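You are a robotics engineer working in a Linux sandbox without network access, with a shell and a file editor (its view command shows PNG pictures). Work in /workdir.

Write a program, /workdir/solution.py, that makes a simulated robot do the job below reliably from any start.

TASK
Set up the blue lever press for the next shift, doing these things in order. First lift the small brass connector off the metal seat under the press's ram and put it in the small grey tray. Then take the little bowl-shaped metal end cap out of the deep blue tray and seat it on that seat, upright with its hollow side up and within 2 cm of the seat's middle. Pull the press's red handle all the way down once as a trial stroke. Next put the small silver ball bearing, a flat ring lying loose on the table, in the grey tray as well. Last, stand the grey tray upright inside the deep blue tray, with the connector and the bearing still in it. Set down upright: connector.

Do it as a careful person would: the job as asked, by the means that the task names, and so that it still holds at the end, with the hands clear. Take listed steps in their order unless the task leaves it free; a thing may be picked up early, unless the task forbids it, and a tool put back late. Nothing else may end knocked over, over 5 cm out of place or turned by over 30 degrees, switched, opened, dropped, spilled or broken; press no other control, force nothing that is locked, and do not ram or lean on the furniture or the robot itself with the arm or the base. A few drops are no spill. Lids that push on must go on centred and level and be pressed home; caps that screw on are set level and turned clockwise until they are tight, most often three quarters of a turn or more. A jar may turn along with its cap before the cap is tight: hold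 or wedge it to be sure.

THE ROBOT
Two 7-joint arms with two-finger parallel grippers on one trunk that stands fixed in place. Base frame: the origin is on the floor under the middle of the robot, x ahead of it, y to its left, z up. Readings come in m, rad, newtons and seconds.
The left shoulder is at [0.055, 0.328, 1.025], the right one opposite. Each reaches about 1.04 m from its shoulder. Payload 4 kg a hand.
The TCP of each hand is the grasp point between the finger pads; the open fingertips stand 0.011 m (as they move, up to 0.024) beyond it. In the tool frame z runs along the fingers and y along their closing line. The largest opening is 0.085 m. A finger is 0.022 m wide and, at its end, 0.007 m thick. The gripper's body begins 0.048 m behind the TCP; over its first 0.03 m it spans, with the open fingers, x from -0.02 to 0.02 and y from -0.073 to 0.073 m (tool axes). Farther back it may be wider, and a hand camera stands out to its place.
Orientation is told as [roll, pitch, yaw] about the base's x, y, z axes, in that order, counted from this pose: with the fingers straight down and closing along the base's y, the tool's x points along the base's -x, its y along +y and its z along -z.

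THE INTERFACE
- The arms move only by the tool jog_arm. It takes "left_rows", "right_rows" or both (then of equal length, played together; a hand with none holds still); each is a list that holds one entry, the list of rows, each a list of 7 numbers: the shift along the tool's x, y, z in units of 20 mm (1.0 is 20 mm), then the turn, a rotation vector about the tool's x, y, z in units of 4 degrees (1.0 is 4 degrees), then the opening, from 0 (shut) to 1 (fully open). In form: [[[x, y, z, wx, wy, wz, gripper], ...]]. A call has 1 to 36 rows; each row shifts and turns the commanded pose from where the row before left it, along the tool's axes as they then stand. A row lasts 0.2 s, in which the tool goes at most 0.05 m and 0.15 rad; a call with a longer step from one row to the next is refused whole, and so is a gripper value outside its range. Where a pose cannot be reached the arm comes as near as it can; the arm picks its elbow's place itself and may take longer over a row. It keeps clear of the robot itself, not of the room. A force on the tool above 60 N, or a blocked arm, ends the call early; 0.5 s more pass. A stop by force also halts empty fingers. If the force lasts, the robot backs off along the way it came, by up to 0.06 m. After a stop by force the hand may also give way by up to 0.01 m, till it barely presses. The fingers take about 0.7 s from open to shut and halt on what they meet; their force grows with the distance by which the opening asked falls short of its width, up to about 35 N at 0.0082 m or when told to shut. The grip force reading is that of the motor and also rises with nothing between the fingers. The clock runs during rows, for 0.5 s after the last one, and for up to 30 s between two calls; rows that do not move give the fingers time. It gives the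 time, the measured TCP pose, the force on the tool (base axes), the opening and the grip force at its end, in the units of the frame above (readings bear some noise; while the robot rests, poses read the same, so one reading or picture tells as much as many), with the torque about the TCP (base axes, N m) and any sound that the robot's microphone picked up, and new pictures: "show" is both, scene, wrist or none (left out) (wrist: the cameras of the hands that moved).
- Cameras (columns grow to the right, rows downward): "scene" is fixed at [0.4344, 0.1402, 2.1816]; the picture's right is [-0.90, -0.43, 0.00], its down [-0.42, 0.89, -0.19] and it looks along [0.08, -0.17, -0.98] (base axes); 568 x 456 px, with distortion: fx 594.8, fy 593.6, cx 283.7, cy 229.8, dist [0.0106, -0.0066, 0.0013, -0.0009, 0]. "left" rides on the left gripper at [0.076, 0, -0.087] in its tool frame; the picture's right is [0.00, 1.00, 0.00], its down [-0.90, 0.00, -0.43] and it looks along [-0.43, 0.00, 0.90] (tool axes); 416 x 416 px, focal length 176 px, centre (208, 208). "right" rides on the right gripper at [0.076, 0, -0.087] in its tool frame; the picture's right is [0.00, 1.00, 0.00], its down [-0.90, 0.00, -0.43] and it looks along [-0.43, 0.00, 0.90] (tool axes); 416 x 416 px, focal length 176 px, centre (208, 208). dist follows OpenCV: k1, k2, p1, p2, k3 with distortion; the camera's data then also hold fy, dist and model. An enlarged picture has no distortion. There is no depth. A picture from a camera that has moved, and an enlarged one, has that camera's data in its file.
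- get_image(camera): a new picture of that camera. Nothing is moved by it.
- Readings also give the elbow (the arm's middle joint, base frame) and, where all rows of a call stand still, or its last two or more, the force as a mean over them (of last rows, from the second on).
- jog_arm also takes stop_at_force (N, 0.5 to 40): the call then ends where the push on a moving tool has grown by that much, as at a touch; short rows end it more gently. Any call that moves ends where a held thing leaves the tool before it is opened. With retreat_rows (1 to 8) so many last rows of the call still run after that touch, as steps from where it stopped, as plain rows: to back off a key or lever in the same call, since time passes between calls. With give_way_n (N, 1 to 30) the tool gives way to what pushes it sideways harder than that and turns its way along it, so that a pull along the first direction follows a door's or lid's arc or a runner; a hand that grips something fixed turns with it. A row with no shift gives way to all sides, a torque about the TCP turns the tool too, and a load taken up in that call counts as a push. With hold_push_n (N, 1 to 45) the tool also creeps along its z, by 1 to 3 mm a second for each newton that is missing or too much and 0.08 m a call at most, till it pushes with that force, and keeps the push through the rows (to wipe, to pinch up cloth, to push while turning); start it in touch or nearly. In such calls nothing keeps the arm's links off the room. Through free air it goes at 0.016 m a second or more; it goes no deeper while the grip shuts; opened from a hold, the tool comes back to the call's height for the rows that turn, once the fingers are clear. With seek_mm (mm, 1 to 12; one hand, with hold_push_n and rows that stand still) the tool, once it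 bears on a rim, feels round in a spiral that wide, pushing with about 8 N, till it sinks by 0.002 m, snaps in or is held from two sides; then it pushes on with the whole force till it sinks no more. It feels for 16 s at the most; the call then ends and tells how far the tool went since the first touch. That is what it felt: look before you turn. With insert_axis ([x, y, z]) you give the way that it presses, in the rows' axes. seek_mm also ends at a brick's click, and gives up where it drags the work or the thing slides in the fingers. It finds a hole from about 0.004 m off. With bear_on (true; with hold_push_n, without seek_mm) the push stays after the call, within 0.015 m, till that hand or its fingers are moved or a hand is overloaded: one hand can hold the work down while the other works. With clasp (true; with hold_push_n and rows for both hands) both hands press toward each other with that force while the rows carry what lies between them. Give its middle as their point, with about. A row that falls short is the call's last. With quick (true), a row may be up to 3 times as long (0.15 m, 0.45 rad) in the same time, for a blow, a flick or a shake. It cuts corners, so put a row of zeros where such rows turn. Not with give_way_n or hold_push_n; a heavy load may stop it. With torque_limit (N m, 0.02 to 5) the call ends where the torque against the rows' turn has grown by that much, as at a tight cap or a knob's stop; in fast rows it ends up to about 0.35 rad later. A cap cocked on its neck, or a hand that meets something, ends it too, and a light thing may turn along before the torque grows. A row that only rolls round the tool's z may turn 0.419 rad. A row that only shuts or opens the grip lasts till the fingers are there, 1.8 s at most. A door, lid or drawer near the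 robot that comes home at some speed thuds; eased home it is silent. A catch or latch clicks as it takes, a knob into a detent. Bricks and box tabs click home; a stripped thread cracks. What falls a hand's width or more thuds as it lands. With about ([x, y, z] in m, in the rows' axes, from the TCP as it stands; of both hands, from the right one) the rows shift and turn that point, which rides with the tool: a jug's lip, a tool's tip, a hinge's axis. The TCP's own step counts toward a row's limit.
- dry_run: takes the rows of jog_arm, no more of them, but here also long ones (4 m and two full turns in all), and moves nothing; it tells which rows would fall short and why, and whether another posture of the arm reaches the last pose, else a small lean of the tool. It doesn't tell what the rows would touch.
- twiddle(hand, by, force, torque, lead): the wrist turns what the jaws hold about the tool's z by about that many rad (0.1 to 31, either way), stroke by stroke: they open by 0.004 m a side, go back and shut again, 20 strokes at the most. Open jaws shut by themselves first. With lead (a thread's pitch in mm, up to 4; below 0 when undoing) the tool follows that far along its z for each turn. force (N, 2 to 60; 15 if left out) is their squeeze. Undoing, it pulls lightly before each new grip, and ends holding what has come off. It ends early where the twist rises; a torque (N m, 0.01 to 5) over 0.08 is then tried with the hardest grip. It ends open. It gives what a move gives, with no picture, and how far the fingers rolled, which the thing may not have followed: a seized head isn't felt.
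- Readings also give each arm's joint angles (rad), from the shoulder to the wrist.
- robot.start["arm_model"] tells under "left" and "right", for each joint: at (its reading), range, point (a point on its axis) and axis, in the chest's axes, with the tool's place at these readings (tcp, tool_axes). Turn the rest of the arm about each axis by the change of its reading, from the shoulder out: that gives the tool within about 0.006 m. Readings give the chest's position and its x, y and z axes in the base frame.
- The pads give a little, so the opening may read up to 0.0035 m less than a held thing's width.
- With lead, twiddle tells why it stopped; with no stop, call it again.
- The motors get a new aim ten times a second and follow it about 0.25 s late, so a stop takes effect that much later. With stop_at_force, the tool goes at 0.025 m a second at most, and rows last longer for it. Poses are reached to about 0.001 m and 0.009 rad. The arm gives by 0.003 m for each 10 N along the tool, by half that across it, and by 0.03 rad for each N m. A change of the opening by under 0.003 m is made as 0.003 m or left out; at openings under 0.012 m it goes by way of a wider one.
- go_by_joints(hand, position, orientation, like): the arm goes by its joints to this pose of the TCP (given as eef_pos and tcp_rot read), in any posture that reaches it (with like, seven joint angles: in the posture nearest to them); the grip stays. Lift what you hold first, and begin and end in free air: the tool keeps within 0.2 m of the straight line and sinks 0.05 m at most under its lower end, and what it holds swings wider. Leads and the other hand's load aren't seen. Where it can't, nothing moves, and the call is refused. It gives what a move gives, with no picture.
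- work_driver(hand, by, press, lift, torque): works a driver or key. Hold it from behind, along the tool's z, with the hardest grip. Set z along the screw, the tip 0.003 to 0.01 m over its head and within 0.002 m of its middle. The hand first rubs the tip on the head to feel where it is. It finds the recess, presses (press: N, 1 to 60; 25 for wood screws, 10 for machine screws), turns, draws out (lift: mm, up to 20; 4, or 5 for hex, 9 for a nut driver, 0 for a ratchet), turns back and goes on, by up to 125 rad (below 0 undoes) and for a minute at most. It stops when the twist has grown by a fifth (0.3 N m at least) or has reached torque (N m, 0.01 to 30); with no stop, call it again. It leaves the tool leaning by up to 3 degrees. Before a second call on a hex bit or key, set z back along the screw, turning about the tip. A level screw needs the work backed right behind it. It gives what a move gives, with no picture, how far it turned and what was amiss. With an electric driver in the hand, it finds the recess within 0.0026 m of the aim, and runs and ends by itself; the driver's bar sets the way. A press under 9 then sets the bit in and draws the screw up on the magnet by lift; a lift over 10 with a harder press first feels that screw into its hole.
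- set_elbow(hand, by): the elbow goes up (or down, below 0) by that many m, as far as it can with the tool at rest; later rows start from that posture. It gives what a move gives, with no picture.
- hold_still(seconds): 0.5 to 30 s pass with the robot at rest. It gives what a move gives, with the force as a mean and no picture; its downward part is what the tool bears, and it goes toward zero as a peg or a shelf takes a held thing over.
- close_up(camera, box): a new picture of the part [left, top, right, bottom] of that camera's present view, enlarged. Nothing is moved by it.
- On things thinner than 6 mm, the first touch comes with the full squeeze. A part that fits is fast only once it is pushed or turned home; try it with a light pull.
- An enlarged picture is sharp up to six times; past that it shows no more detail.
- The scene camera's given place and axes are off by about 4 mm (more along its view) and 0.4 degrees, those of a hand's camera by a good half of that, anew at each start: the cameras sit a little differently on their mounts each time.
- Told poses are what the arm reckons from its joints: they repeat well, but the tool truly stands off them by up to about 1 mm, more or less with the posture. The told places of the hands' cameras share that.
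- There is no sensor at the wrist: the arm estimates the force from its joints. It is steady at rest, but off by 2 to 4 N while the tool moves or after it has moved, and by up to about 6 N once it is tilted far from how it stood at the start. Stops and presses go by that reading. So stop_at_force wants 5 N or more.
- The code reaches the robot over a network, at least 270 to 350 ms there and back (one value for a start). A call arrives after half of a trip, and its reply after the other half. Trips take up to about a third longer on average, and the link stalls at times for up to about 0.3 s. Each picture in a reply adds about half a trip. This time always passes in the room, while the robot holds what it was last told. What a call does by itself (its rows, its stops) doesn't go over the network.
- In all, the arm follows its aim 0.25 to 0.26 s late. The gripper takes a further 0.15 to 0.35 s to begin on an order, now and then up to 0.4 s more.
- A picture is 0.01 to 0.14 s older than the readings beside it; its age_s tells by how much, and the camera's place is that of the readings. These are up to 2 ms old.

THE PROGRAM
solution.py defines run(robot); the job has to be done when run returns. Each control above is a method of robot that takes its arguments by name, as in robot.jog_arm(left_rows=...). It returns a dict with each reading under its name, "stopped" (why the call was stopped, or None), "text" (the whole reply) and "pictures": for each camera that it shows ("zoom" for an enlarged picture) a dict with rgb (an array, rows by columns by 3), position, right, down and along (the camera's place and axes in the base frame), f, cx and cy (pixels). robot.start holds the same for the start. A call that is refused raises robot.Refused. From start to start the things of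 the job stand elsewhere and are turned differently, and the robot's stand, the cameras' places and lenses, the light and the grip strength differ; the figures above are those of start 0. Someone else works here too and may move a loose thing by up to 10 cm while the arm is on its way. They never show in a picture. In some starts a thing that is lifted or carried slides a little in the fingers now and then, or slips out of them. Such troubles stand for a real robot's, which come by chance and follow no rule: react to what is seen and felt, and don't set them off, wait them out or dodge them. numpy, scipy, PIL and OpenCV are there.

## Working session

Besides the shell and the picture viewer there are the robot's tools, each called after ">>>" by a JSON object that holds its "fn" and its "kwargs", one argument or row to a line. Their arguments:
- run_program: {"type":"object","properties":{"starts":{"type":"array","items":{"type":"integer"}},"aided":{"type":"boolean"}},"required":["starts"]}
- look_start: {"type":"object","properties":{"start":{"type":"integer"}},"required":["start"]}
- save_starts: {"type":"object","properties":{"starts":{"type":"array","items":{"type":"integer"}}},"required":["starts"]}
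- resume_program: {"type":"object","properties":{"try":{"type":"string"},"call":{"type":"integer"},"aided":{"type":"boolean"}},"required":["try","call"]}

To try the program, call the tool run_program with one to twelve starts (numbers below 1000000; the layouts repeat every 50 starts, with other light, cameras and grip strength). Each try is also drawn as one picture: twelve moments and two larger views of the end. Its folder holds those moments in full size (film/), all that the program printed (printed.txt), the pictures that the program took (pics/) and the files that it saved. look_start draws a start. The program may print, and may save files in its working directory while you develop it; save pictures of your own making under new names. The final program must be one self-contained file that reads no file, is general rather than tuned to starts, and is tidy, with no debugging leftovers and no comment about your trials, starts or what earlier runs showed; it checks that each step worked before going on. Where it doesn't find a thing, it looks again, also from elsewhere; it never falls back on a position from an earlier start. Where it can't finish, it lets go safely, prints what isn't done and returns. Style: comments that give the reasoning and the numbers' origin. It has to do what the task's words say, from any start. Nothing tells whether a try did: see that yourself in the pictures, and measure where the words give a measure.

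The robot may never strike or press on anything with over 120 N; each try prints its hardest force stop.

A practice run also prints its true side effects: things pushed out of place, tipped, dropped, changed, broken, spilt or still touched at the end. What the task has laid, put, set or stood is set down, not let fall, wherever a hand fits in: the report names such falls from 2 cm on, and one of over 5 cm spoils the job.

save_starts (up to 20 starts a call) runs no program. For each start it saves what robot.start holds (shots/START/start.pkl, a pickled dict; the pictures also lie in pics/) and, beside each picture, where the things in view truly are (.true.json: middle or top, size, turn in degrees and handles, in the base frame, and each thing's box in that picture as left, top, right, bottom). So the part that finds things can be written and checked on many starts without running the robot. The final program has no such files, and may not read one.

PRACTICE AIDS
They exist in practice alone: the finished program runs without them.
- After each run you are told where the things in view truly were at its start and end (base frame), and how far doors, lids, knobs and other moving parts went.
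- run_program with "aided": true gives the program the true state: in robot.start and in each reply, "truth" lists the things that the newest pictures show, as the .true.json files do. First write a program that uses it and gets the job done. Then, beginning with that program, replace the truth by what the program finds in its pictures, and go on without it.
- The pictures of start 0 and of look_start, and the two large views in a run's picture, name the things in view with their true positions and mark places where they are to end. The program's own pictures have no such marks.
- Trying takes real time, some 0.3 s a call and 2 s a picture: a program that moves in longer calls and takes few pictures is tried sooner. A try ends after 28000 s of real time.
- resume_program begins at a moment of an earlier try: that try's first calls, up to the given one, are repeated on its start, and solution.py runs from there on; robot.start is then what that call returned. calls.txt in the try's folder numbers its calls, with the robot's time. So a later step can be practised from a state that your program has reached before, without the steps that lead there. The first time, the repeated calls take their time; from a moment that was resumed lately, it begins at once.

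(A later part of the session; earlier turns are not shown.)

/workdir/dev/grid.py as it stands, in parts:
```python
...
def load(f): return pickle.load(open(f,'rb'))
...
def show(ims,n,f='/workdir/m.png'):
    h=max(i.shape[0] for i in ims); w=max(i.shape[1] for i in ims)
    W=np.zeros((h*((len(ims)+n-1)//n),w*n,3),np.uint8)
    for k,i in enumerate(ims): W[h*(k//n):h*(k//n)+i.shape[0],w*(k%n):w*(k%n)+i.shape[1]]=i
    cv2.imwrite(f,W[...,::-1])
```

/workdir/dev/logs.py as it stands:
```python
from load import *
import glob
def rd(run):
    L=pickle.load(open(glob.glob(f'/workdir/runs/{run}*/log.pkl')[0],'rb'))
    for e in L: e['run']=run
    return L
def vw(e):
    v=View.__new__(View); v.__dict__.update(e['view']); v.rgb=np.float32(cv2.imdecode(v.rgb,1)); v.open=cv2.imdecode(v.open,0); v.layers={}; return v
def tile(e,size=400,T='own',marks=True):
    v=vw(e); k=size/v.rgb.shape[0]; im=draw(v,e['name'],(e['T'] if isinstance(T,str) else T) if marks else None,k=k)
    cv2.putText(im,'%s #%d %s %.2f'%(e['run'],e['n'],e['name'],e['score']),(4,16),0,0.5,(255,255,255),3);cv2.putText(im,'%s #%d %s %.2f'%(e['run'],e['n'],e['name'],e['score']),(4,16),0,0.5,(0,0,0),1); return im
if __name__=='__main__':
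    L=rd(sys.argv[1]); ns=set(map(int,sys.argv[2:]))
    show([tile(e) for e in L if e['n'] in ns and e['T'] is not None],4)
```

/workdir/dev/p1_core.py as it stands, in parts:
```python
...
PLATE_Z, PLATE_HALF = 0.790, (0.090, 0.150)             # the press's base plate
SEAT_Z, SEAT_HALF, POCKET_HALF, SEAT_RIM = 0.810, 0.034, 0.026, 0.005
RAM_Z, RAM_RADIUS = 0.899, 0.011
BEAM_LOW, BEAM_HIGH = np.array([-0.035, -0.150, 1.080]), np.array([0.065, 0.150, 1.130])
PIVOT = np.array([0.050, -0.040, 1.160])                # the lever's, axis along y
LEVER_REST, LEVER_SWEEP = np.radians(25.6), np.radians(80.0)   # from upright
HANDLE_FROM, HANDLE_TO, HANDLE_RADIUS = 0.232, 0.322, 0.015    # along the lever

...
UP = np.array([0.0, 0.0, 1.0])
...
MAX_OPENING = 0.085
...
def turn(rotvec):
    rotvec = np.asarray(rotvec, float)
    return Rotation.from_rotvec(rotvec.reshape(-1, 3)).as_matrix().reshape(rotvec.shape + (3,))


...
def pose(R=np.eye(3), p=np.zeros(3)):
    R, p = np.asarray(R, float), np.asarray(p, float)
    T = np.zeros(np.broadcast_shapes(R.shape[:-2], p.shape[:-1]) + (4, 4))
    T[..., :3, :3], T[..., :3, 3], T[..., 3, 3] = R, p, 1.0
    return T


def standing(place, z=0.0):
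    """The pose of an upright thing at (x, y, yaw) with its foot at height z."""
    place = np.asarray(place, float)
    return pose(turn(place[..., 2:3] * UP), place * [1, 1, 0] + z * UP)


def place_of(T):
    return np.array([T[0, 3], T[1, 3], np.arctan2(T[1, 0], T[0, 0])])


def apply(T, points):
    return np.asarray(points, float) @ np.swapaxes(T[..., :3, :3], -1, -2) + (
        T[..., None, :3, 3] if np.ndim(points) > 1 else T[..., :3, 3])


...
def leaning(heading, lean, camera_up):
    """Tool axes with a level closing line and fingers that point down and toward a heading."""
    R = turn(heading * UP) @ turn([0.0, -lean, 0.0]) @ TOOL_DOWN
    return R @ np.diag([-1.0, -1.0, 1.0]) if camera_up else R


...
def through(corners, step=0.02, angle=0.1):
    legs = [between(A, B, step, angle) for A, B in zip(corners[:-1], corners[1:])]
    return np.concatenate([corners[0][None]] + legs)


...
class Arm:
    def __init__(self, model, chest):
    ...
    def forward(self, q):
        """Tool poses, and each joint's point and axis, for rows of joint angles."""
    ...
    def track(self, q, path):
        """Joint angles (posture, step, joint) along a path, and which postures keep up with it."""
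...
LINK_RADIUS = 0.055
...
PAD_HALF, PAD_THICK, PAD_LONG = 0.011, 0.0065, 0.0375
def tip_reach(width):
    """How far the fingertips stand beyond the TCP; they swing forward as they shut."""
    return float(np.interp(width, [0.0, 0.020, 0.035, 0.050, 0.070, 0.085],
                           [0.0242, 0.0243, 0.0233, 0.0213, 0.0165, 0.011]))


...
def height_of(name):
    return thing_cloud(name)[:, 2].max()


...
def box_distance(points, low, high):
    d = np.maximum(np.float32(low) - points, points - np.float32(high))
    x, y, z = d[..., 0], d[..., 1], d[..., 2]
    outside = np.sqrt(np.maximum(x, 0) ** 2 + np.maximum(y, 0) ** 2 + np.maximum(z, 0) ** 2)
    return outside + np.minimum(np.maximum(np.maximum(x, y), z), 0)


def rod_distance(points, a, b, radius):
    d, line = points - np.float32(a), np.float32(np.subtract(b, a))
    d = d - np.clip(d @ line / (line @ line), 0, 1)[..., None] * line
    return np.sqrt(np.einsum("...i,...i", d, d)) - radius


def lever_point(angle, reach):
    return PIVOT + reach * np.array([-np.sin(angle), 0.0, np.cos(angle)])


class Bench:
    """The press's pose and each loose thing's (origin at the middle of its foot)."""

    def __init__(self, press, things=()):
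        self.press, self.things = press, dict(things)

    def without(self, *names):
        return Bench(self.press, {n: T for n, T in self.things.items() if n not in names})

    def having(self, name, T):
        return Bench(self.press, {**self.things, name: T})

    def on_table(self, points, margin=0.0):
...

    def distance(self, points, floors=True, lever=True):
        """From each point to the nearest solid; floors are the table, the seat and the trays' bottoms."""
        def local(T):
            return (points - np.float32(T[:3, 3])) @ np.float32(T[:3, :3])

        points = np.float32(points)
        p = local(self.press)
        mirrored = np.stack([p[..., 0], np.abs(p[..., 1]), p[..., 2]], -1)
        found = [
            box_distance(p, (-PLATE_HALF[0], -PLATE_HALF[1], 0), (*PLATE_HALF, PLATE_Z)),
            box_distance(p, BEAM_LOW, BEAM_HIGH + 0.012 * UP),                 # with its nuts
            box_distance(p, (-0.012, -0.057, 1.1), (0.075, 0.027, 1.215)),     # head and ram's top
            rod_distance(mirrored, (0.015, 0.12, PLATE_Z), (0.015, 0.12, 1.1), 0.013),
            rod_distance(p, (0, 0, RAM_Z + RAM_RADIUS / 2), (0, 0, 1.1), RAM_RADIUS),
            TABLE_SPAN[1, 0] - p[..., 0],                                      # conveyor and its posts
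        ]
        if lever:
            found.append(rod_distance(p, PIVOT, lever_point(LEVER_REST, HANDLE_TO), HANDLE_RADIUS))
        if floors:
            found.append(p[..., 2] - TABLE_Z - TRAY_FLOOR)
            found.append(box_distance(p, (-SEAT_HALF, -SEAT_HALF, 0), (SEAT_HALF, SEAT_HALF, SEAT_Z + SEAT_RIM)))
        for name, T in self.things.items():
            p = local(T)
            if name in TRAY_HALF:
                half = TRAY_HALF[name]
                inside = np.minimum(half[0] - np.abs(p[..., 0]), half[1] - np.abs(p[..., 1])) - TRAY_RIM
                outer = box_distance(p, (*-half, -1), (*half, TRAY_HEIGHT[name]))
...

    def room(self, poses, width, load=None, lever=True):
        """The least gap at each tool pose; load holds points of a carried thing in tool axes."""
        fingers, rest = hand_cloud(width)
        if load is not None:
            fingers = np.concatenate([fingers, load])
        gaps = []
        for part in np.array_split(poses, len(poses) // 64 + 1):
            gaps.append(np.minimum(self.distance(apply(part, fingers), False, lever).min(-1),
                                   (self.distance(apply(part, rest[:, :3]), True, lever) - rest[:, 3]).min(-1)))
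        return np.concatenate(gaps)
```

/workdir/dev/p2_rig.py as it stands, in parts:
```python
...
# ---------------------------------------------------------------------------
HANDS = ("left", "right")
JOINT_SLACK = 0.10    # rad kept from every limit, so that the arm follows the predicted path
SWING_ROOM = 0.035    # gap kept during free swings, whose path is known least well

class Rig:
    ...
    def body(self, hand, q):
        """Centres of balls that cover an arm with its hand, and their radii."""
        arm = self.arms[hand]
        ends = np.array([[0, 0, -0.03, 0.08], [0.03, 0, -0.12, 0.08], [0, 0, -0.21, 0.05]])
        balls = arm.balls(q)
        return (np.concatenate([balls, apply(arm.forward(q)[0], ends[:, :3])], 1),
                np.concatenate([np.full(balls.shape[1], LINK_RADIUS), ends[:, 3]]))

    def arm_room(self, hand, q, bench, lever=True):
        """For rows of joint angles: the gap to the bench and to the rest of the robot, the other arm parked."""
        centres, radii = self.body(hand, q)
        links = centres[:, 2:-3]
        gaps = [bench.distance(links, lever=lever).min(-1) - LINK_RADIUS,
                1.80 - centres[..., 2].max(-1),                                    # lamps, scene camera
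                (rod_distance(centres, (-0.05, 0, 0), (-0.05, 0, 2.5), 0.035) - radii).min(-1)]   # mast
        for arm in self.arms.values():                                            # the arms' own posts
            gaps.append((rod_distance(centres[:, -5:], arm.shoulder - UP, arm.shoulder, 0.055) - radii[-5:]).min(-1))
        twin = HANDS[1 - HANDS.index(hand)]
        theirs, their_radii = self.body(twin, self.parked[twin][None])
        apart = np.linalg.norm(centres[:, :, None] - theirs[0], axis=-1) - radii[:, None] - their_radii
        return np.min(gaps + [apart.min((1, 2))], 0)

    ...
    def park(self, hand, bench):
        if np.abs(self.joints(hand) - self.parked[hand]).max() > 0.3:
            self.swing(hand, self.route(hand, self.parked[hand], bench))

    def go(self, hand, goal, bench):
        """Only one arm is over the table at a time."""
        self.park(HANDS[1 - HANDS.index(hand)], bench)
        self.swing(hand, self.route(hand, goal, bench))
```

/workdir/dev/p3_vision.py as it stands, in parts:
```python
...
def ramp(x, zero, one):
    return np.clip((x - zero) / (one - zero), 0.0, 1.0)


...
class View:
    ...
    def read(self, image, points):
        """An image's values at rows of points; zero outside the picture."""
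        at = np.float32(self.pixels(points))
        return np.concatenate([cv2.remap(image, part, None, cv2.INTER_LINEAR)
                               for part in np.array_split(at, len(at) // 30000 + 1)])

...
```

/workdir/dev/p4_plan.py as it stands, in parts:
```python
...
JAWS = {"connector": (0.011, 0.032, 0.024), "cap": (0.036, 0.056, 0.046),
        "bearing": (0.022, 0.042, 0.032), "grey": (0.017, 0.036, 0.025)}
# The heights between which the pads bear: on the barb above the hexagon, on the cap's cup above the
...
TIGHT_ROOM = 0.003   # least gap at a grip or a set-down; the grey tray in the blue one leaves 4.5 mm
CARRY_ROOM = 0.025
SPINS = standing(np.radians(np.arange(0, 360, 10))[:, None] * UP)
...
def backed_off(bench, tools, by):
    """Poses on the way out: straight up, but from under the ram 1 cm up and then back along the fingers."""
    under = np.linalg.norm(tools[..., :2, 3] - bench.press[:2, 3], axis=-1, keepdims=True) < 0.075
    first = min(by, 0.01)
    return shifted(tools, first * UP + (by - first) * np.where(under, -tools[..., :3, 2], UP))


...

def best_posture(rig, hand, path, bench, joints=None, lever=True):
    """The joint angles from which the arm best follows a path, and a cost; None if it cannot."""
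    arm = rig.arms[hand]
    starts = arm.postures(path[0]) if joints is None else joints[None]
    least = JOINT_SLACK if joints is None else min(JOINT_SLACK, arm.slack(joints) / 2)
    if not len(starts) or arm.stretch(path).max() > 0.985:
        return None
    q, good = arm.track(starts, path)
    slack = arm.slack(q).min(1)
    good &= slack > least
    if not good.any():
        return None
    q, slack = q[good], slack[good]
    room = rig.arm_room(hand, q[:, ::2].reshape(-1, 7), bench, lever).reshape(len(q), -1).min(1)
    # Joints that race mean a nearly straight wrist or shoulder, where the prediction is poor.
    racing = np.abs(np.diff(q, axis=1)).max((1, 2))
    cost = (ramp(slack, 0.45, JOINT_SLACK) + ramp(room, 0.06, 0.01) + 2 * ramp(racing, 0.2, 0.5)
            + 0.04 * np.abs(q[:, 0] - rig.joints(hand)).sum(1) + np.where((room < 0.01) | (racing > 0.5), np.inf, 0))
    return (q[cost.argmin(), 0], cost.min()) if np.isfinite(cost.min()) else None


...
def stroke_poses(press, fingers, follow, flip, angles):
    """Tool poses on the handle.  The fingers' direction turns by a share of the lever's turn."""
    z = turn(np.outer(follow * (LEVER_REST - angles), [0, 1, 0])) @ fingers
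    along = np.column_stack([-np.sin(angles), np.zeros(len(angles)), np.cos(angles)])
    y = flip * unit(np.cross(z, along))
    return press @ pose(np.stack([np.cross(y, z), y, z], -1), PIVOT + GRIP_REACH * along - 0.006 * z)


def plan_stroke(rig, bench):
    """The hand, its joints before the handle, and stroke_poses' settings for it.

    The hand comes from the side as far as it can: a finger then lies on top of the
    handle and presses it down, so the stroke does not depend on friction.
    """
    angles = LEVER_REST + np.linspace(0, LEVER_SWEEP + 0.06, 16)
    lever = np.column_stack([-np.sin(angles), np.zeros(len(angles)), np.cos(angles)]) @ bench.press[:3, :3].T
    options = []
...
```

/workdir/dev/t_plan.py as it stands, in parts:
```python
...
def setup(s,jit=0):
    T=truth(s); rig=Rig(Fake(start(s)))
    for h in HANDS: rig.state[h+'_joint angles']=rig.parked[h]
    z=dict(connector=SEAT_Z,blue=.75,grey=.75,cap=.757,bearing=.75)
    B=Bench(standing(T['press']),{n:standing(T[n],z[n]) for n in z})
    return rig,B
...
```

```bash
cd /workdir; ls runs; cat runs/007_start0/printed.txt | cut -c1-220; cat dev/load.py; cat dev/truth.py; cat dev/t_plan.py
```

```text
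003_start0
004_start0
005_start0
006_start0
007_start0
008_start0
mount {'left': array([0.0026, 0.0017, 0.0007]), 'right': array([ 0.001 , -0.0025,  0.0015])}
   #7 t11 see press     scene  s0.66 v1.00 [ 0.8904 -0.0217  0.    ] err  10.4  -1.7
#7 t11 [15s] hunt blue
   #8 t11 see blue      scene  s0.74 v1.00 [ 0.4955 -0.2486  0.75  ] 
   #8 t11 see blue      scene  s0.00 v0.00 None 
#8 t11 [19s] hunt grey
   #9 t11 see grey      scene  s0.65 v1.00 [0.6264 0.2234 0.75  ] err   9.4  -3.6 yaw 0.2 dz 0
   #9 t11 see grey      scene  s0.18 v0.56 [ 0.9133 -0.0071  0.81  ] err 296.3 -234.1 yaw -86.8 dz 60
#9 t11 [29s] peek [ 0.8904 -0.0217  0.81  ]
   #13 t30 see seat      rightz s0.65 v1.00 [ 0.8822 -0.0195  0.    ] err   2.2   0.5
   #14 t30 see connector rightz s0.29 v1.00 [ 0.8884 -0.0162  0.81  ] err   0.4   0.8 dz 0
#14 t30 [45s] hunt connector
   #17 t38 see connector scene  s0.58 v1.00 [0.5515 0.0984 0.75  ] err -336.5 115.4 dz -60
   #18 t38 see connector scenez s0.00 v0.00 None 
   #18 t38 see connector scenez s0.54 v0.83 [ 0.8929 -0.0183  0.81  ] err   4.9  -1.3 dz 0
#18 t38 [55s] hunt cap
   #19 t38 see cap       scene  s0.44 v1.00 [ 0.516  -0.2452  0.757 ] err   3.0  -1.2 dz 0
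   #20 t38 see cap       scenez s0.59 v1.00 [ 0.5162 -0.2454  0.757 ] err   3.2  -1.4 dz 0
#20 t38 [60s] hunt bearing
   #21 t38 see bearing   scene  s0.28 v1.00 [0.5526 0.0973 0.75  ] err   2.6  -2.7 dz 0
   #22 t38 see bearing   scenez s0.74 v1.00 [0.5518 0.0981 0.75  ] err   1.8  -1.9 dz 0
#22 t38 [64s] take connector left lean 60u cost 2.7 final True
   #30 t62 see connector leftz  s0.21 v1.00 [ 0.8943 -0.0221  0.81  ] err   6.3  -5.1 dz 0
   #31 t62 see connector leftz  s0.00 v0.00 None 
   #31 t62 see connector leftz  s0.41 v1.00 [ 0.8893 -0.0197  0.81  ] err   1.3  -2.7 dz 0
   #33 t66 see connector leftz  s0.27 v1.00 [ 0.8925 -0.0203  0.81  ] err   4.5  -3.3 dz 0
   #34 t66 see connector leftz  s0.00 v0.00 None 
   #34 t66 see connector leftz  s0.44 v1.00 [ 0.8913 -0.0189  0.81  ] err   3.3  -1.9 dz 0
   #36 t71 jog_arm left [0.885, -0.0158, 0.8438] F [0.8, -0.6, -0.3] op 0.032 
   #37 shut: 0.0112 [-0.4 -1.5 -1.4]
#38 t74 [99s] put connector left lean 60u cost 2.7 final True
   #41 t80 see grey      leftz  s0.58 v0.35 [0.6185 0.2265 0.75  ] err   1.5  -0.5 yaw -0.3 dz 0
   #43 t86 jog_arm left [0.6231, 0.2118, 0.8002] F [0.8, -1.8, 0.8] op 0.0112 
   #44 t88 jog_arm left [0.623, 0.2116, 0.791] F [0.4, -2.2, 5.6] op 0.0112 
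   #48 t95 see connector leftz  s0.48 v1.00 [0.6236 0.2066 0.757 ] err   0.6  -0.4 dz 0
connector: the connector has been moved; looking again
#48 t95 [132s] withdraw 
#48 t95 [133s] take cap right lean 10u cost 4.0 final False
   #59 t128 see cap       rightz s0.55 v1.00 [ 0.5152 -0.2422  0.757 ] err   2.2   1.8 dz 0
   #61 t131 see cap       rightz s0.56 v1.00 [ 0.5143 -0.242   0.757 ] err   1.3   2.0 dz 0
   #63 t135 jog_arm right [0.512, -0.2431, 0.7877] F [0.8, 2.3, 0.0] op 0.0561 
   #64 shut: 0.0373 [0.3 1.8 1.9]
#65 t139 [183s] put cap right lean 10u cost 4.0 final False
   #70 t152 jog_arm right [0.6111, -0.0135, 0.7904] F [1.4, 0.9, -0.2] op 0.0373 
   #71 t155 jog_arm right [0.612, -0.0127, 0.7825] F [0.9, 2.0, 4.3] op 0.0373 
   #75 t161 see cap       rightz s0.51 v1.00 [ 0.6138 -0.0096  0.75  ] err   0.8   1.4 dz 0
cap: the cap has been moved; looking again
#75 t161 [224s] withdraw 
#75 t161 [224s] take cap right lean 55u cost 1.0 final True
   #81 t174 see cap       rightz s0.57 v1.00 [ 0.614  -0.0106  0.75  ] err   1.0   0.4 dz 0
   #83 t177 see cap       rightz s0.56 v1.00 [ 0.6136 -0.0101  0.75  ] err   0.6   0.9 dz 0
   #85 t181 jog_arm right [0.603, -0.012, 0.7785] F [0.6, 3.5, 2.2] op 0.0564 
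   #86 shut: 0.0370 [-0.2  3.2  4.6]
#87 t184 [264s] put cap right lean 55u cost 1.0 final True
   #90 t190 see seat      rightz s0.56 v0.41 [ 0.8812 -0.0193  0.    ] err   1.2   0.7
   #91 t190 see cap       rightz s0.39 v0.79 [ 0.8581 -0.0233  0.837 ] err   0.1   0.7 TILT 1 dz 4
   #93 t194 see seat      rightz s0.38 v0.28 [ 0.8807 -0.018   0.    ] err   0.7   2.0
   #94 t194 see cap       rightz s0.31 v0.75 [ 0.8811 -0.0182  0.8203] err   0.1   0.8 TILT 1 dz 4
   #96 t197 jog_arm right [0.8717, -0.0209, 0.8489] F [-0.4, 3.3, 1.2] op 0.0363 
   #97 t200 jog_arm right [0.8716, -0.0207, 0.8433] F [1.5, 2.2, 1.9] op 0.0363 stopped in row 9 (right hand): the force on the tool changed by as much as was asked; the commanded pose now lies on the row's line, as far 
   #98 t202 jog_arm right [0.8716, -0.021, 0.8434] F [0.4, 3.0, 2.4] op 0.0363 stopped in row 5 (right hand): the force on the tool changed by as much as was asked; the commanded pose now lies on the row's line, as far a
   #102 t207 see seat      rightz s0.68 v0.82 [ 0.8818 -0.0192  0.    ] err   1.8   0.8
   #103 t207 see cap       rightz s0.25 v1.00 [ 0.8769 -0.0197  0.81  ] err  -4.1   0.3 dz 0
   #104 t207 see cap       rightz s0.16 v0.69 [ 0.7781 -0.0341  0.75  ] err -102.9 -14.1 dz -60
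   #104 t207 see cap       rightz s0.41 v1.00 [ 0.8834 -0.0184  0.81  ] err   2.4   1.6 dz 0
#104 t207 [304s] stroke 
   #111 shut: 0.0271 [-0.9  0.5  3.8]
   #113 t240 jog_arm right [0.6492, -0.0651, 1.0996] F [-0.5, 0.7, 8.7] op 0.0281 heard: thud stopped in row 25 (right hand): the force on the tool changed by as much as was asked; the commanded pose now lies on the row'
stroke 76.26744654523898 stopped in row 25 (right hand): the force on the tool changed by as much as was asked; the commanded pose now lies on the row's line, as far along as the tool got [-0.5  0.7  8.7] 0.0281
Traceback (most recent call last):
  File "solution.py", line 1595, in run
    try: _run(_Spy(robot))
         ~~~~^^^^^^^^^^^^^
  File "solution.py", line 1530, in run
    Job(robot).work()
    ~~~~~~~~~~~~~~~^^
  File "solution.py", line 1522, in work
    self.stroke()
    ~~~~~~~~~~~^^
  File "solution.py", line 1581, in f
    return g(self, *a, **k)
  File "solution.py", line 1514, in stroke
    raise Setback("the handle did not go all the way down")
<run_path>.Setback: the handle did not go all the way down

END #117 t253 [364s]
import sys,os
sys.path.insert(0,'/workdir/dev')
import glob as _g
for _f in sorted(_g.glob('/workdir/dev/p[0-9]_*.py')): exec(compile(open(_f).read(),_f,'exec'))
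import time,pickle
from truth import start,truth
from grid import show
np.set_printoptions(precision=3,suppress=True,linewidth=220)
def draw(view,name,T,im=None,k=1):
    if im is None: im=cv2.resize(np.uint8(view.rgb*(0.5+0.5*view.open[...,None])),None,fx=k,fy=k,interpolation=cv2.INTER_CUBIC)
    if T is not None:
        for l,f,at,out in edges_of(name,view,T):
            for p in view.pixels(apply(T,at)): cv2.circle(im,tuple(np.int32(np.round((p+0.5)*k-0.5))),1,(255,0,255) if l=='rgb' else (255,255,0),-1)
    return im
import json,pickle,numpy as np
def start(s): return pickle.load(open(f'/workdir/shots/{s}/start.pkl','rb'))
def truth(s):
    T={}
    for c in ['scene','left','right']:
        for t in json.load(open(f'/workdir/shots/{s}/pics/000_{c}.true.json'))['things']: T.setdefault(t['name'],t)
    def f(n,d=0): t=T[n]; p=t.get('centre',t.get('top')); return np.array([p[0],p[1],np.radians(t['yaw']+d)])
    return dict(press=f('lever press nest',90),connector=f('hose connector'),blue=f('end cap tray inside'),grey=f('ball bearing tray'),cap=f('end cap'),bearing=f('ball bearing'))
from load import *
class Fake:
    def __init__(s,st): s.start=dict(st)
def setup(s,jit=0):
    T=truth(s); rig=Rig(Fake(start(s)))
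    for h in HANDS: rig.state[h+'_joint angles']=rig.parked[h]
    z=dict(connector=SEAT_Z,blue=.75,grey=.75,cap=.757,bearing=.75)
    B=Bench(standing(T['press']),{n:standing(T[n],z[n]) for n in z})
    return rig,B
def desc(rig,B,name,L):
    R=L.grip.tool; lean=np.degrees(np.arccos(-R[2,2])); up=(R[2,0]>1e-3)
    clear=B.without(*riders(B,name)); load=apply(np.linalg.inv(R),thing_cloud(name))
    r1=clear.room(L.approach[-1][None],JAWS[name][1])[0]; r2=clear.room(L.carry[-1][None],JAWS[name][2],load)[0]
    return '%s%s %s%2.0f%s c%.1f r%.0f/%.0f'%(name[:4],'' if L.final else '*',L.hand[0],lean,'u' if up else 'd',L.cost,r1*1e3,r2*1e3)
def simulate(s,rig,B,routes=False):
    o='%2d'%s; t00=time.time()
    for name in ['fetch','connector','cap','handle','bearing','grey']:
        t0=time.time()
        try:
            if name=='fetch':
                L=plan_transfer(rig,B.without('cap'),'grey',*goals_for(B,'grey'))
                if not L.final: o+=' | '+desc(rig,B,'grey',L); B=B.having('grey',L.carry[-1]@np.linalg.inv(L.grip.tool))
                continue
            if name=='handle':
                h,q,st=plan_stroke(rig,B); o+=' | H %s %.0f %.1fs'%(h[0],np.degrees(np.arctan2(st[0][1],st[0][0])),time.time()-t0); continue
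            for k in range(3):
                L=plan_transfer(rig,B,name,*goals_for(B,name)); o+=' | '+desc(rig,B,name,L)+' %.0fs'%(time.time()-t0); t0=time.time()
                new=L.carry[-1]@np.linalg.inv(L.grip.tool); D=new@np.linalg.inv(L.approach[-1]@np.linalg.inv(L.grip.tool))
                for n in riders(B,name): B=B.having(n,D@B.things[n])
                if L.final: break
        except Setback as e: o+=' | FAIL %s %.0fs'%(name,time.time()-t0); B=B.without(name) if name!='grey' else B
    print(o,flush=True); return B
if __name__=='__main__':
    for s in map(int,sys.argv[1:]): simulate(s,*setup(s))
```

View /workdir/start0/pics/000_scene.png

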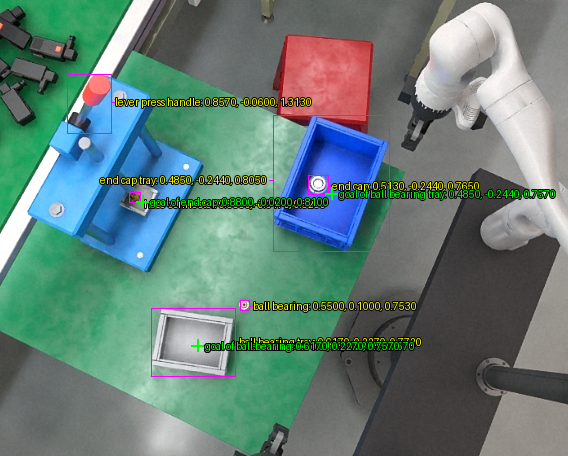

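```bash
cd /workdir/dev; mkdir -p bak1; cp p*.py bak1/; python - <<'E'
import re
s=open('p1_core.py').read()
s=s.replace('''RAM_Z, RAM_RADIUS = 0.899, 0.011
''','''RAM_Z, RAM_RADIUS, RAM_FEED = 0.899, 0.011, 0.060       # feed: a radian of the lever
''')
s=s.replace('''LEVER_REST, LEVER_SWEEP = np.radians(25.6), np.radians(80.0)   # from upright
''','''LEVER_REST = np.radians(25.6)                           # from upright
LEVER_SWEEP = np.radians(76.4)                          # till the ram bottoms in the cap
''')
s=s.replace('''    def __init__(self, press, things=()):
        self.press, self.things = press, dict(things)

    def without(self, *names):
        return Bench(self.press, {n: T for n, T in self.things.items() if n not in names})

    def having(self, name, T):
        return Bench(self.press, {**self.things, name: T})
''','''    def __init__(self, press):
        self.press, self.things = press, {}
        self.lever = LEVER_REST   # None for the hand that works it
        self.guest = None         # balls (x, y, z, radius) on the other arm while that stays at the bench

    def but(self, **changes):
        other = copy.copy(self)
        vars(other).update(changes)
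        return other

    def without(self, *names):
        return self.but(things={n: T for n, T in self.things.items() if n not in names})

    def having(self, name, T):
        return self.but(things={**self.things, name: T})
''')
s=s.replace("def distance(self, points, floors=True, lever=True):","def distance(self, points, floors=True):")
s=s.replace('''        found = [
            box_distance(p, (-PLATE_HALF[0]''','''        ram_z = RAM_Z - RAM_FEED * ((self.lever or LEVER_REST) - LEVER_REST)
        found = [
            box_distance(p, (-PLATE_HALF[0]''')
s=s.replace("(0, 0, RAM_Z + RAM_RADIUS / 2)","(0, 0, ram_z + RAM_RADIUS / 2)")
s=s.replace('''        if lever:
            found.append(rod_distance(p, PIVOT, lever_point(LEVER_REST, HANDLE_TO), HANDLE_RADIUS))
''','''        if self.lever:
            found.append(rod_distance(p, PIVOT, lever_point(self.lever, HANDLE_TO), HANDLE_RADIUS))
        if self.guest is not None:
            found += [np.linalg.norm(points - ball[:3], axis=-1) - ball[3] for ball in np.float32(self.guest)]
''')
s=s.replace("def room(self, poses, width, load=None, lever=True):","def room(self, poses, width, load=None):")
s=s.replace("apply(part, fingers), False, lever)","apply(part, fingers), False)").replace("apply(part, rest[:, :3]), True, lever)","apply(part, rest[:, :3]))")
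open('p1_core.py','w').write(s)
s=open('p2_rig.py').read()
s=s.replace("def arm_room(self, hand, q, bench, lever=True):","def arm_room(self, hand, q, bench):").replace("bench.distance(links, lever=lever)","bench.distance(links)")
s=s.replace('''        ends = np.array([[0, 0, -0.03, 0.08], [0.03, 0, -0.12, 0.08], [0, 0, -0.21, 0.05]])
        balls = arm.balls(q)
        return (np.concatenate([balls, apply(arm.forward(q)[0], ends[:, :3])], 1),
                np.concatenate([np.full(balls.shape[1], LINK_RADIUS), ends[:, 3]]))
''','''        ends = np.array([[0, 0, -0.03, 0.08], [0.03, 0, -0.12, 0.08], [0, 0, -0.21, 0.05]])
        balls = arm.balls(q)
        return (np.concatenate([balls, apply(arm.forward(q)[0], ends[:, :3])], 1),
                np.concatenate([np.full(balls.shape[1], LINK_RADIUS), ends[:, 3]]))

    def as_guest(self, hand, q):
        """An arm at these joint angles, as an obstacle for the other one."""
        centres, radii = self.body(hand, q[None])
        return np.column_stack([centres[0], radii])
''')
s=s.replace('''HANDS = ("left", "right")
''','''HANDS = ("left", "right")
TWIN = {"left": "right", "right": "left"}
''')
s=s.replace('''        twin = HANDS[1 - HANDS.index(hand)]
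        theirs, their_radii = self.body(twin, self.parked[twin][None])''','''        theirs, their_radii = self.body(TWIN[hand], self.parked[TWIN[hand]][None])''')
s=s.replace('''        """Only one arm is over the table at a time."""
        self.park(HANDS[1 - HANDS.index(hand)], bench)
''','''        """The other arm makes way first, unless it is meant to stay."""
        if bench.guest is None:
            self.park(TWIN[hand], bench)
''')
open('p2_rig.py','w').write(s)
s=open('p4_plan.py').read()
s=s.replace("def best_posture(rig, hand, path, bench, joints=None, lever=True):","def best_posture(rig, hand, path, bench, joints=None):").replace("reshape(-1, 7), bench, lever)","reshape(-1, 7), bench)")
i=s.index("def plan_stroke(rig, bench):")
s=s[:i]+'''def plan_stroke(rig, bench, hands=HANDS):
    """The cost, the hand, its joints before the handle and stroke_poses' settings; None if there is no way.

    The hand comes from the side as far as it can: a finger then lies on top of the
    handle and presses it down, so the stroke does not depend on friction.
    """
    bench = bench.but(lever=None)
    angles = LEVER_REST + np.linspace(0, LEVER_SWEEP + 0.06, 16)
    lever = np.column_stack([-np.sin(angles), np.zeros(len(angles)), np.cos(angles)]) @ bench.press[:3, :3].T
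    options = []
    for hand, side, dip, follow, flip in itertools.product(hands, np.radians([-75, -60, -45, -30, 30, 45, 60, 75]),
                                                           np.radians([-15, 0, 15, 30]), (0.0, 0.3), (1, -1)):
        style = (turn(side * UP) @ [np.cos(dip), 0, -np.sin(dip)], follow, flip)
        arc = stroke_poses(bench.press, *style, angles)
        # Held too aslant, the handle's end would foul the fingers' links.
        slant = np.abs((arc[:, :3, 2] * lever).sum(1)).max()
        path = np.concatenate([through([arc[0] @ pose(p=-0.10 * UP), arc[0]]), arc[1:]])
        stretch = rig.arms[hand].stretch(path).max()
        if slant < 0.65 and stretch < 0.97:
            options.append((2 * np.cos(side) + slant + ramp(stretch, 0.85, 0.97), hand, style, path))
    best = None
    for cost, hand, style, path in sorted(options, key=lambda option: option[0]):
        if best and cost > best[0] - 0.2:
            break
        if bench.room(path[-1:], JAWS["handle"][0])[0] > 0.02 and bench.room(path[:-8], MAX_OPENING).min() > CARRY_ROOM:
            posture = best_posture(rig, hand, path, bench)
            if posture and (best is None or cost + posture[1] < best[0]):
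                best = (cost + posture[1], hand, posture[0], style)
    return best


FORK = 0.029   # an opening that clears the ram by 3.5 mm a side and overlaps the cap's top by as much


def plan_stripping(rig, bench):
    """The stroke's plan, and for the other hand its joints, its waiting pose and its pose over the cap.

    The ram is a tight fit in the cap and would take it up along with it.  So the other
    hand's fingertips straddle the ram, 1 mm over the cap, while the ram is drawn out.
    """
    down = bench.without("cap").but(lever=LEVER_REST + LEVER_SWEEP)
    tips = np.array([[x, 0, tip_reach(FORK)] for x in (-PAD_HALF, PAD_HALF)])
    forks = []
    for lean, camera_up in itertools.product(np.radians([50, 55, 60, 65, 70, 75]), (True, False)):
        R = leaning(0.0, lean, camera_up)
        lowest = min(tips @ R.T, key=lambda tip: tip[2])
        forks.append(bench.press @ SPINS @ pose(R, (SEAT_Z + height_of("cap") + 0.001) * UP - lowest))
    forks = np.concatenate(forks)
    forks = forks[down.room(forks, FORK) > TIGHT_ROOM]
    waits = backed_off(bench, forks, 0.07)
    room = down.room(waits, FORK)
    options = [(2 * ramp(room[i], 0.035, 0.01) + ramp(stretch, 0.85, 0.97) + (forks[i, 2, 0] < 0), hand, i)
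               for hand, arm in rig.arms.items() for i, stretch in enumerate(arm.stretch(forks))
               if 0.3 < stretch < 0.975 and room[i] > 0.01]
    alone = {hand: plan_stroke(rig, bench, [hand]) for hand in HANDS}
    best = None
    for cost, hand, i in sorted(option for option in options if alone[TWIN[option[1]]])[:60]:
        if best and cost + alone[TWIN[hand]][0] > best[0] - 0.5:
            continue
        path = through([waits[i], backed_off(bench, forks[i], 0.01), forks[i]])
        posture = best_posture(rig, hand, path, down)
        if posture:
            q = rig.arms[hand].track(posture[0][None], path)[0][0]
            both = np.concatenate([rig.as_guest(hand, q[0]), rig.as_guest(hand, q[-1])])
            stroke = plan_stroke(rig, bench.but(guest=both), [TWIN[hand]])
            if stroke and (best is None or cost + posture[1] + stroke[0] < best[0]):
                best = (cost + posture[1] + stroke[0], stroke, (q[0], forks[i]))
    return best
'''
s=s.replace('''"grey": (0.017, 0.036, 0.025)}''','''"grey": (0.017, 0.036, 0.025), "handle": (0.030, 0.085, 0.085)}''')
open('p4_plan.py','w').write(s)
s=open('t_plan.py').read()
s=s.replace("B=Bench(standing(T['press']),{n:standing(T[n],z[n]) for n in z})","B=Bench(standing(T['press'])); B.things={n:standing(T[n],z[n]) for n in z}").replace("h,q,st=plan_stroke","_,h,q,st=plan_stroke")
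open('t_plan.py','w').write(s)
E
cat > t_keep.py <<'E'
from t_plan import *
for s in map(int,sys.argv[1:]):
    rig,B=setup(s); B=B.without('connector','cap'); t0=time.time()
    r=plan_stripping(rig,B); P=np.linalg.inv(B.press)
    o='%2d nest %s yaw %.0f L%s R%s '%(s,B.press[:2,3],np.degrees(place_of(B.press)[2]),apply(P,rig.arms['left'].shoulder)[:2],apply(P,rig.arms['right'].shoulder)[:2])
    if r:
        c,(cs,h,q,st),(qk,f)=r; F=P@f
        o+='c%.1f stroke %s c%.1f side %.0f dip %.0f | fork lean %.0f%s head %.0f'%(c,h,cs,np.degrees(np.arctan2(st[0][1],st[0][0])),-np.degrees(np.arcsin(st[0][2])),np.degrees(np.arccos(-F[2,2])),'u' if F[2,0]>0 else 'd',np.degrees(np.arctan2(F[1,2],F[0,2])))
    else: o+='NONE '+str({h:bool(plan_stroke(rig,B,[h])) for h in HANDS})
    print(o,'%.0fs'%(time.time()-t0),flush=True)
E
export OMP_NUM_THREADS=1; (timeout 550 python t_keep.py $(seq 0 14) > k1.txt &  timeout 550 python t_keep.py $(seq 15 29) > k2.txt; wait); cat k1.txt k2.txt
```

```text
 0 nest [ 0.88 -0.02] yaw 0 L[-0.82   0.355] R[-0.82  -0.315] c2.6 stroke right c2.3 side 45 dip -15 | fork lean 65u head -40 1s
 1 nest [ 0.82  -0.283] yaw -45 L[-0.975 -0.1  ] R[-0.5   -0.575] c2.8 stroke right c1.5 side 75 dip -15 | fork lean 65u head -10 1s
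 2 nest [ 0.82  -0.212] yaw -45 L[-0.924 -0.151] R[-0.45  -0.625] c2.1 stroke right c1.5 side 75 dip -15 | fork lean 75u head -0 1s
 3 nest [ 0.82  -0.212] yaw -45 L[-0.924 -0.15 ] R[-0.45  -0.625] c2.1 stroke right c1.5 side 75 dip -15 | fork lean 75u head -0 1s
 4 nest [ 0.82  -0.212] yaw -45 L[-0.924 -0.15 ] R[-0.45  -0.625] c2.2 stroke right c1.7 side 75 dip 15 | fork lean 70u head 20 2s
 5 nest [ 0.82  -0.283] yaw -45 L[-0.974 -0.1  ] R[-0.5   -0.575] c2.5 stroke right c1.5 side 75 dip -15 | fork lean 70u head -0 2s
 6 nest [ 0.891 -0.212] yaw -45 L[-0.975 -0.201] R[-0.5   -0.675] c3.0 stroke right c1.0 side 75 dip -15 | fork lean 75u head -10 0s
 7 nest [ 0.88 -0.02] yaw 0 L[-0.82   0.355] R[-0.82  -0.315] c2.7 stroke right c2.4 side 60 dip -15 | fork lean 65u head -40 1s
 8 nest [ 0.82  -0.212] yaw -45 L[-0.924 -0.15 ] R[-0.45  -0.625] c1.9 stroke right c1.5 side 75 dip -15 | fork lean 70u head -0 2s
 9 nest [ 0.856 -0.247] yaw -45 L[-0.975 -0.151] R[-0.5   -0.626] c3.5 stroke right c1.7 side 75 dip 15 | fork lean 70u head 30 1s
10 nest [ 0.82  -0.212] yaw -45 L[-0.925 -0.15 ] R[-0.45  -0.625] c1.9 stroke right c1.5 side 75 dip 15 | fork lean 70u head 10 1s
11 nest [ 0.82  -0.212] yaw -45 L[-0.924 -0.15 ] R[-0.45  -0.625] c4.5 stroke right c1.5 side 75 dip -15 | fork lean 60d head -10 1s
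12 nest [ 0.82  -0.212] yaw -45 L[-0.924 -0.15 ] R[-0.45  -0.625] c2.3 stroke right c1.5 side 75 dip 15 | fork lean 65u head 0 2s
13 nest [ 0.82  -0.283] yaw -45 L[-0.975 -0.1  ] R[-0.501 -0.574] c2.4 stroke right c1.5 side 75 dip -15 | fork lean 70u head -0 1s
14 nest [ 0.82  -0.212] yaw -45 L[-0.924 -0.15 ] R[-0.45  -0.625] c2.3 stroke right c1.5 side 75 dip 15 | fork lean 65u head 0 1s
15 nest [0.78 0.43] yaw 0 L[-0.72  -0.095] R[-0.72  -0.766] NONE {'left': True, 'right': False} 1s
16 nest [ 0.82  -0.212] yaw -45 L[-0.924 -0.15 ] R[-0.45  -0.625] c1.9 stroke right c1.5 side 75 dip 15 | fork lean 75u head 10 1s
17 nest [ 0.82  -0.212] yaw -45 L[-0.925 -0.151] R[-0.45  -0.625] c2.1 stroke right c1.5 side 75 dip -15 | fork lean 70u head -0 1s
18 nest [0.73 0.43] yaw 0 L[-0.67  -0.094] R[-0.67  -0.765] c3.1 stroke right c2.8 side 60 dip -15 | fork lean 65u head -40 1s
19 nest [ 0.82  -0.212] yaw -45 L[-0.925 -0.15 ] R[-0.45  -0.625] c2.2 stroke right c1.5 side 75 dip -15 | fork lean 65u head -10 2s
20 nest [ 0.856 -0.247] yaw -45 L[-0.974 -0.151] R[-0.5   -0.625] c2.4 stroke right c1.2 side 75 dip -15 | fork lean 70u head -10 1s
21 nest [ 0.82  -0.212] yaw -45 L[-0.924 -0.15 ] R[-0.45  -0.624] c2.3 stroke right c1.5 side 75 dip 15 | fork lean 65u head 0 2s
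22 nest [ 0.82  -0.212] yaw -45 L[-0.924 -0.15 ] R[-0.45  -0.625] c2.2 stroke right c1.5 side 75 dip -15 | fork lean 70u head -0 1s
23 nest [ 0.82  -0.212] yaw -45 L[-0.925 -0.15 ] R[-0.45  -0.625] c2.3 stroke right c1.5 side 75 dip 15 | fork lean 65u head 0 2s
24 nest [ 0.82  -0.212] yaw -45 L[-0.925 -0.15 ] R[-0.45  -0.625] c2.5 stroke right c1.5 side 75 dip -15 | fork lean 70u head -20 1s
25 nest [ 0.82  -0.212] yaw -45 L[-0.925 -0.15 ] R[-0.45  -0.625] c2.3 stroke right c1.5 side 75 dip 15 | fork lean 65u head 0 2s
26 nest [ 0.82  -0.283] yaw -45 L[-0.975 -0.1  ] R[-0.5   -0.575] c2.4 stroke right c1.5 side 75 dip -15 | fork lean 75u head -0 1s
27 nest [ 0.82  -0.283] yaw -45 L[-0.975 -0.1  ] R[-0.5   -0.574] c2.9 stroke right c1.5 side 75 dip -15 | fork lean 70u head -10 3s
28 nest [ 0.82  -0.283] yaw -45 L[-0.975 -0.1  ] R[-0.501 -0.574] c2.4 stroke right c1.5 side 75 dip -15 | fork lean 75u head -0 1s
29 nest [ 0.891 -0.212] yaw -45 L[-0.975 -0.2  ] R[-0.5   -0.675] c2.1 stroke right c1.0 side 75 dip -15 | fork lean 75u head -0 0s
```

```bash
cd /workdir/dev; cat > t_k15.py <<'E'
from t_plan import *
rig,B=setup(15); a=rig.arms['right']; print(a.upper,a.fore,a.hand)
import load
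angles = LEVER_REST + np.linspace(0, LEVER_SWEEP + 0.06, 16)
lever = np.column_stack([-np.sin(angles), np.zeros(len(angles)), np.cos(angles)]) @ B.press[:3, :3].T
for reach in (0.285,0.26):
  load.GRIP_REACH=reach
  for side in (45,50,60):
    for dip in (-25,-15,0):
      for follow in (0,0.3):
        style = (turn(np.radians(side) * UP) @ [np.cos(np.radians(dip)), 0, -np.sin(np.radians(dip))], follow, 1)
        arc=stroke_poses(B.press,*style,angles)
        print(reach,side,dip,follow,'slant %.2f stretch %.3f'%(np.abs((arc[:, :3, 2] * lever).sum(1)).max(),a.stretch(arc).max()))
E
python t_k15.py
```

```text
0.42076906253204904 0.31437483974107905 0.3095005318983244
0.285 45 -25 0 slant 0.73 stretch 0.998
0.285 45 -25 0.3 slant 0.57 stretch 0.998
0.285 45 -15 0 slant 0.73 stretch 1.002
0.285 45 -15 0.3 slant 0.64 stretch 1.002
0.285 45 0 0 slant 0.71 stretch 1.041
0.285 45 0 0.3 slant 0.70 stretch 1.041
0.285 50 -25 0 slant 0.67 stretch 0.998
0.285 50 -25 0.3 slant 0.51 stretch 0.998
0.285 50 -15 0 slant 0.67 stretch 1.001
0.285 50 -15 0.3 slant 0.58 stretch 1.001
0.285 50 0 0 slant 0.64 stretch 1.040
0.285 50 0 0.3 slant 0.64 stretch 1.040
0.285 60 -25 0 slant 0.55 stretch 1.008
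0.285 60 -25 0.3 slant 0.39 stretch 1.008
0.285 60 -15 0 slant 0.53 stretch 1.012
0.285 60 -15 0.3 slant 0.44 stretch 1.012
0.285 60 0 0 slant 0.50 stretch 1.051
0.285 60 0 0.3 slant 0.49 stretch 1.051
0.26 45 -25 0 slant 0.73 stretch 0.997
0.26 45 -25 0.3 slant 0.57 stretch 0.997
0.26 45 -15 0 slant 0.73 stretch 0.998
0.26 45 -15 0.3 slant 0.64 stretch 0.998
0.26 45 0 0 slant 0.71 stretch 1.034
0.26 45 0 0.3 slant 0.70 stretch 1.034
0.26 50 -25 0 slant 0.67 stretch 0.997
0.26 50 -25 0.3 slant 0.51 stretch 0.997
0.26 50 -15 0 slant 0.67 stretch 0.998
0.26 50 -15 0.3 slant 0.58 stretch 0.998
0.26 50 0 0 slant 0.64 stretch 1.034
0.26 50 0 0.3 slant 0.64 stretch 1.034
0.26 60 -25 0 slant 0.55 stretch 1.008
0.26 60 -25 0.3 slant 0.39 stretch 1.008
0.26 60 -15 0 slant 0.53 stretch 1.010
0.26 60 -15 0.3 slant 0.44 stretch 1.010
0.26 60 0 0 slant 0.50 stretch 1.046
0.26 60 0 0.3 slant 0.49 stretch 1.046
```

```bash
cd /workdir/dev; cat grid.py; python - <<'E'
from logs import *
L=rd('007')
for e in L:
    if e['name'] in('connector','cap'): print(e['n'],e['name'],e['cam'],e['score'],e['truth'].get(e['name']))
seen=set(); T=[]
for e in L:
    if e['name'] in('connector','cap') and e['n'] in (14,18,30,33,48,20,59,75,81,83,91,94,103) and e['n'] not in seen and e['T'] is not None:
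        seen.add(e['n']); T.append(tile(e,330,marks=False))
show(T,5)
E
```

```text
import sys; sys.path.insert(0,'/workdir/dev')
from base0 import *
def load(f): return pickle.load(open(f,'rb'))
def proj(p,X):
    d=np.asarray(X,float)-p['position']; z=d@p['along']; return np.stack([p['cx']+p['f']*(d@p['right'])/z,p['cy']+p['f']*(d@p['down'])/z],-1)
def ortho(p,o,u,v,ur,vr,res,step=0.01,lab=2):
    us=np.arange(ur[0],ur[1],res); vs=np.arange(vr[1],vr[0],-res)
    X=np.asarray(o)+us[None,:,None]*np.asarray(u)+vs[:,None,None]*np.asarray(v)
    m=(proj(p,X)-0.5).astype(np.float32)
    im=cv2.remap(np.ascontiguousarray(p['rgb']),m[...,0],m[...,1],cv2.INTER_CUBIC)
    im=(255*(im/255.)**0.6).astype(np.uint8)
    ov=im.copy()
    for k in range(int(np.ceil(ur[0]/step)),int(ur[1]/step)+1):
        x=int(round((k*step-ur[0])/res)); cv2.line(ov,(x,0),(x,im.shape[0]),(255,255,0),1)
        if k%lab==0: cv2.putText(im,'%d'%round(k*step*1000),(x+2,12),0,0.4,(255,0,0),1);cv2.putText(ov,'%d'%round(k*step*1000),(x+2,12),0,0.4,(255,0,0),1)
    for k in range(int(np.ceil(vr[0]/step)),int(vr[1]/step)+1):
        y=int(round((vr[1]-k*step)/res)); cv2.line(ov,(0,y),(im.shape[1],y),(255,255,0),1)
        if k%lab==0: cv2.putText(im,'%d'%round(k*step*1000),(2,y-2),0,0.4,(255,0,0),1);cv2.putText(ov,'%d'%round(k*step*1000),(2,y-2),0,0.4,(255,0,0),1)
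    return cv2.addWeighted(im,0.75,ov,0.25,0)
def show(ims,n,f='/workdir/m.png'):
    h=max(i.shape[0] for i in ims); w=max(i.shape[1] for i in ims)
    W=np.zeros((h*((len(ims)+n-1)//n),w*n,3),np.uint8)
    for k,i in enumerate(ims): W[h*(k//n):h*(k//n)+i.shape[0],w*(k%n):w*(k%n)+i.shape[1]]=i
    cv2.imwrite(f,W[...,::-1])
14 connector rightz 0.2891961252966592 {'name': 'hose connector', 'centre': [0.888, -0.017, 0.828], 'size': [0.021, 0.024, 0.036], 'yaw': 18.0, 'tilt': 0, 'foot_top_z': [0.81, 0.846]}
17 connector scene 0.581987738609314 {'name': 'hose connector', 'centre': [0.888, -0.017, 0.828], 'size': [0.021, 0.024, 0.036], 'yaw': 18.0, 'tilt': 0, 'foot_top_z': [0.81, 0.846]}
18 connector scenez 0.0 {'name': 'hose connector', 'centre': [0.888, -0.017, 0.828], 'size': [0.021, 0.024, 0.036], 'yaw': 18.0, 'tilt': 0, 'foot_top_z': [0.81, 0.846]}
18 connector scenez 0.5361416498819987 {'name': 'hose connector', 'centre': [0.888, -0.017, 0.828], 'size': [0.021, 0.024, 0.036], 'yaw': 18.0, 'tilt': 0, 'foot_top_z': [0.81, 0.846]}
19 cap scene 0.4371813138326009 {'name': 'end cap', 'centre': [0.513, -0.244, 0.765], 'size': [0.046, 0.046, 0.016], 'yaw': 92.0, 'tilt': 0, 'foot_top_z': [0.757, 0.773]}
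20 cap scenez 0.5858679612477621 {'name': 'end cap', 'centre': [0.513, -0.244, 0.765], 'size': [0.046, 0.046, 0.016], 'yaw': 92.0, 'tilt': 0, 'foot_top_z': [0.757, 0.773]}
30 connector leftz 0.21360275357268577 {'name': 'hose connector', 'centre': [0.888, -0.017, 0.828], 'size': [0.021, 0.024, 0.036], 'yaw': 18.0, 'tilt': 0, 'foot_top_z': [0.81, 0.846]}
31 connector leftz 0.0 {'name': 'hose connector', 'centre': [0.888, -0.017, 0.828], 'size': [0.021, 0.024, 0.036], 'yaw': 18.0, 'tilt': 0, 'foot_top_z': [0.81, 0.846]}
31 connector leftz 0.41143683500068134 {'name': 'hose connector', 'centre': [0.888, -0.017, 0.828], 'size': [0.021, 0.024, 0.036], 'yaw': 18.0, 'tilt': 0, 'foot_top_z': [0.81, 0.846]}
33 connector leftz 0.2702942139063126 {'name': 'hose connector', 'centre': [0.888, -0.017, 0.828], 'size': [0.021, 0.024, 0.036], 'yaw': 18.0, 'tilt': 0, 'foot_top_z': [0.81, 0.846]}
34 connector leftz 0.0 {'name': 'hose connector', 'centre': [0.888, -0.017, 0.828], 'size': [0.021, 0.024, 0.036], 'yaw': 18.0, 'tilt': 0, 'foot_top_z': [0.81, 0.846]}
34 connector leftz 0.43505394764435595 {'name': 'hose connector', 'centre': [0.888, -0.017, 0.828], 'size': [0.021, 0.024, 0.036], 'yaw': 18.0, 'tilt': 0, 'foot_top_z': [0.81, 0.846]}
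48 connector leftz 0.48264800800996666 {'name': 'hose connector', 'centre': [0.623, 0.207, 0.775], 'size': [0.021, 0.024, 0.036], 'yaw': -23.0, 'tilt': 0, 'foot_top_z': [0.757, 0.793]}
59 cap rightz 0.5488882859547933 {'name': 'end cap', 'centre': [0.513, -0.244, 0.765], 'size': [0.046, 0.046, 0.016], 'yaw': 92.0, 'tilt': 0, 'foot_top_z': [0.757, 0.773]}
61 cap rightz 0.5562485059102377 {'name': 'end cap', 'centre': [0.513, -0.244, 0.765], 'size': [0.046, 0.046, 0.016], 'yaw': 92.0, 'tilt': 0, 'foot_top_z': [0.757, 0.773]}
75 cap rightz 0.514472484588623 {'name': 'end cap', 'centre': [0.613, -0.011, 0.758], 'size': [0.046, 0.046, 0.016], 'yaw': 111.0, 'tilt': 0, 'foot_top_z': [0.75, 0.766]}
81 cap rightz 0.5683032671610514 {'name': 'end cap', 'centre': [0.613, -0.011, 0.758], 'size': [0.046, 0.046, 0.016], 'yaw': 111.0, 'tilt': 0, 'foot_top_z': [0.75, 0.766]}
83 cap rightz 0.5561769803365072 {'name': 'end cap', 'centre': [0.613, -0.011, 0.758], 'size': [0.046, 0.046, 0.016], 'yaw': 111.0, 'tilt': 0, 'foot_top_z': [0.75, 0.766]}
91 cap rightz 0.3893206746954667 {'name': 'end cap', 'centre': [0.858, -0.024, 0.841], 'size': [0.046, 0.046, 0.016], 'yaw': 105.0, 'tilt': 1, 'foot_top_z': [0.833, 0.85]}
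94 cap rightz 0.3140725824568007 {'name': 'end cap', 'centre': [0.881, -0.019, 0.824], 'size': [0.046, 0.046, 0.016], 'yaw': 105.0, 'tilt': 1, 'foot_top_z': [0.816, 0.832]}
103 cap rightz 0.2451192537943522 {'name': 'end cap', 'centre': [0.881, -0.02, 0.818], 'size': [0.046, 0.046, 0.016], 'yaw': 105.0, 'tilt': 0, 'foot_top_z': [0.81, 0.826]}
104 cap rightz 0.16128318960016425 {'name': 'end cap', 'centre': [0.881, -0.02, 0.818], 'size': [0.046, 0.046, 0.016], 'yaw': 105.0, 'tilt': 0, 'foot_top_z': [0.81, 0.826]}
104 cap rightz 0.4079718192418416 {'name': 'end cap', 'centre': [0.881, -0.02, 0.818], 'size': [0.046, 0.046, 0.016], 'yaw': 105.0, 'tilt': 0, 'foot_top_z': [0.81, 0.826]}
```

View /workdir/dev/m.png

```text
The path /workdir/dev/m.png does not exist. Please provide a valid path.
```

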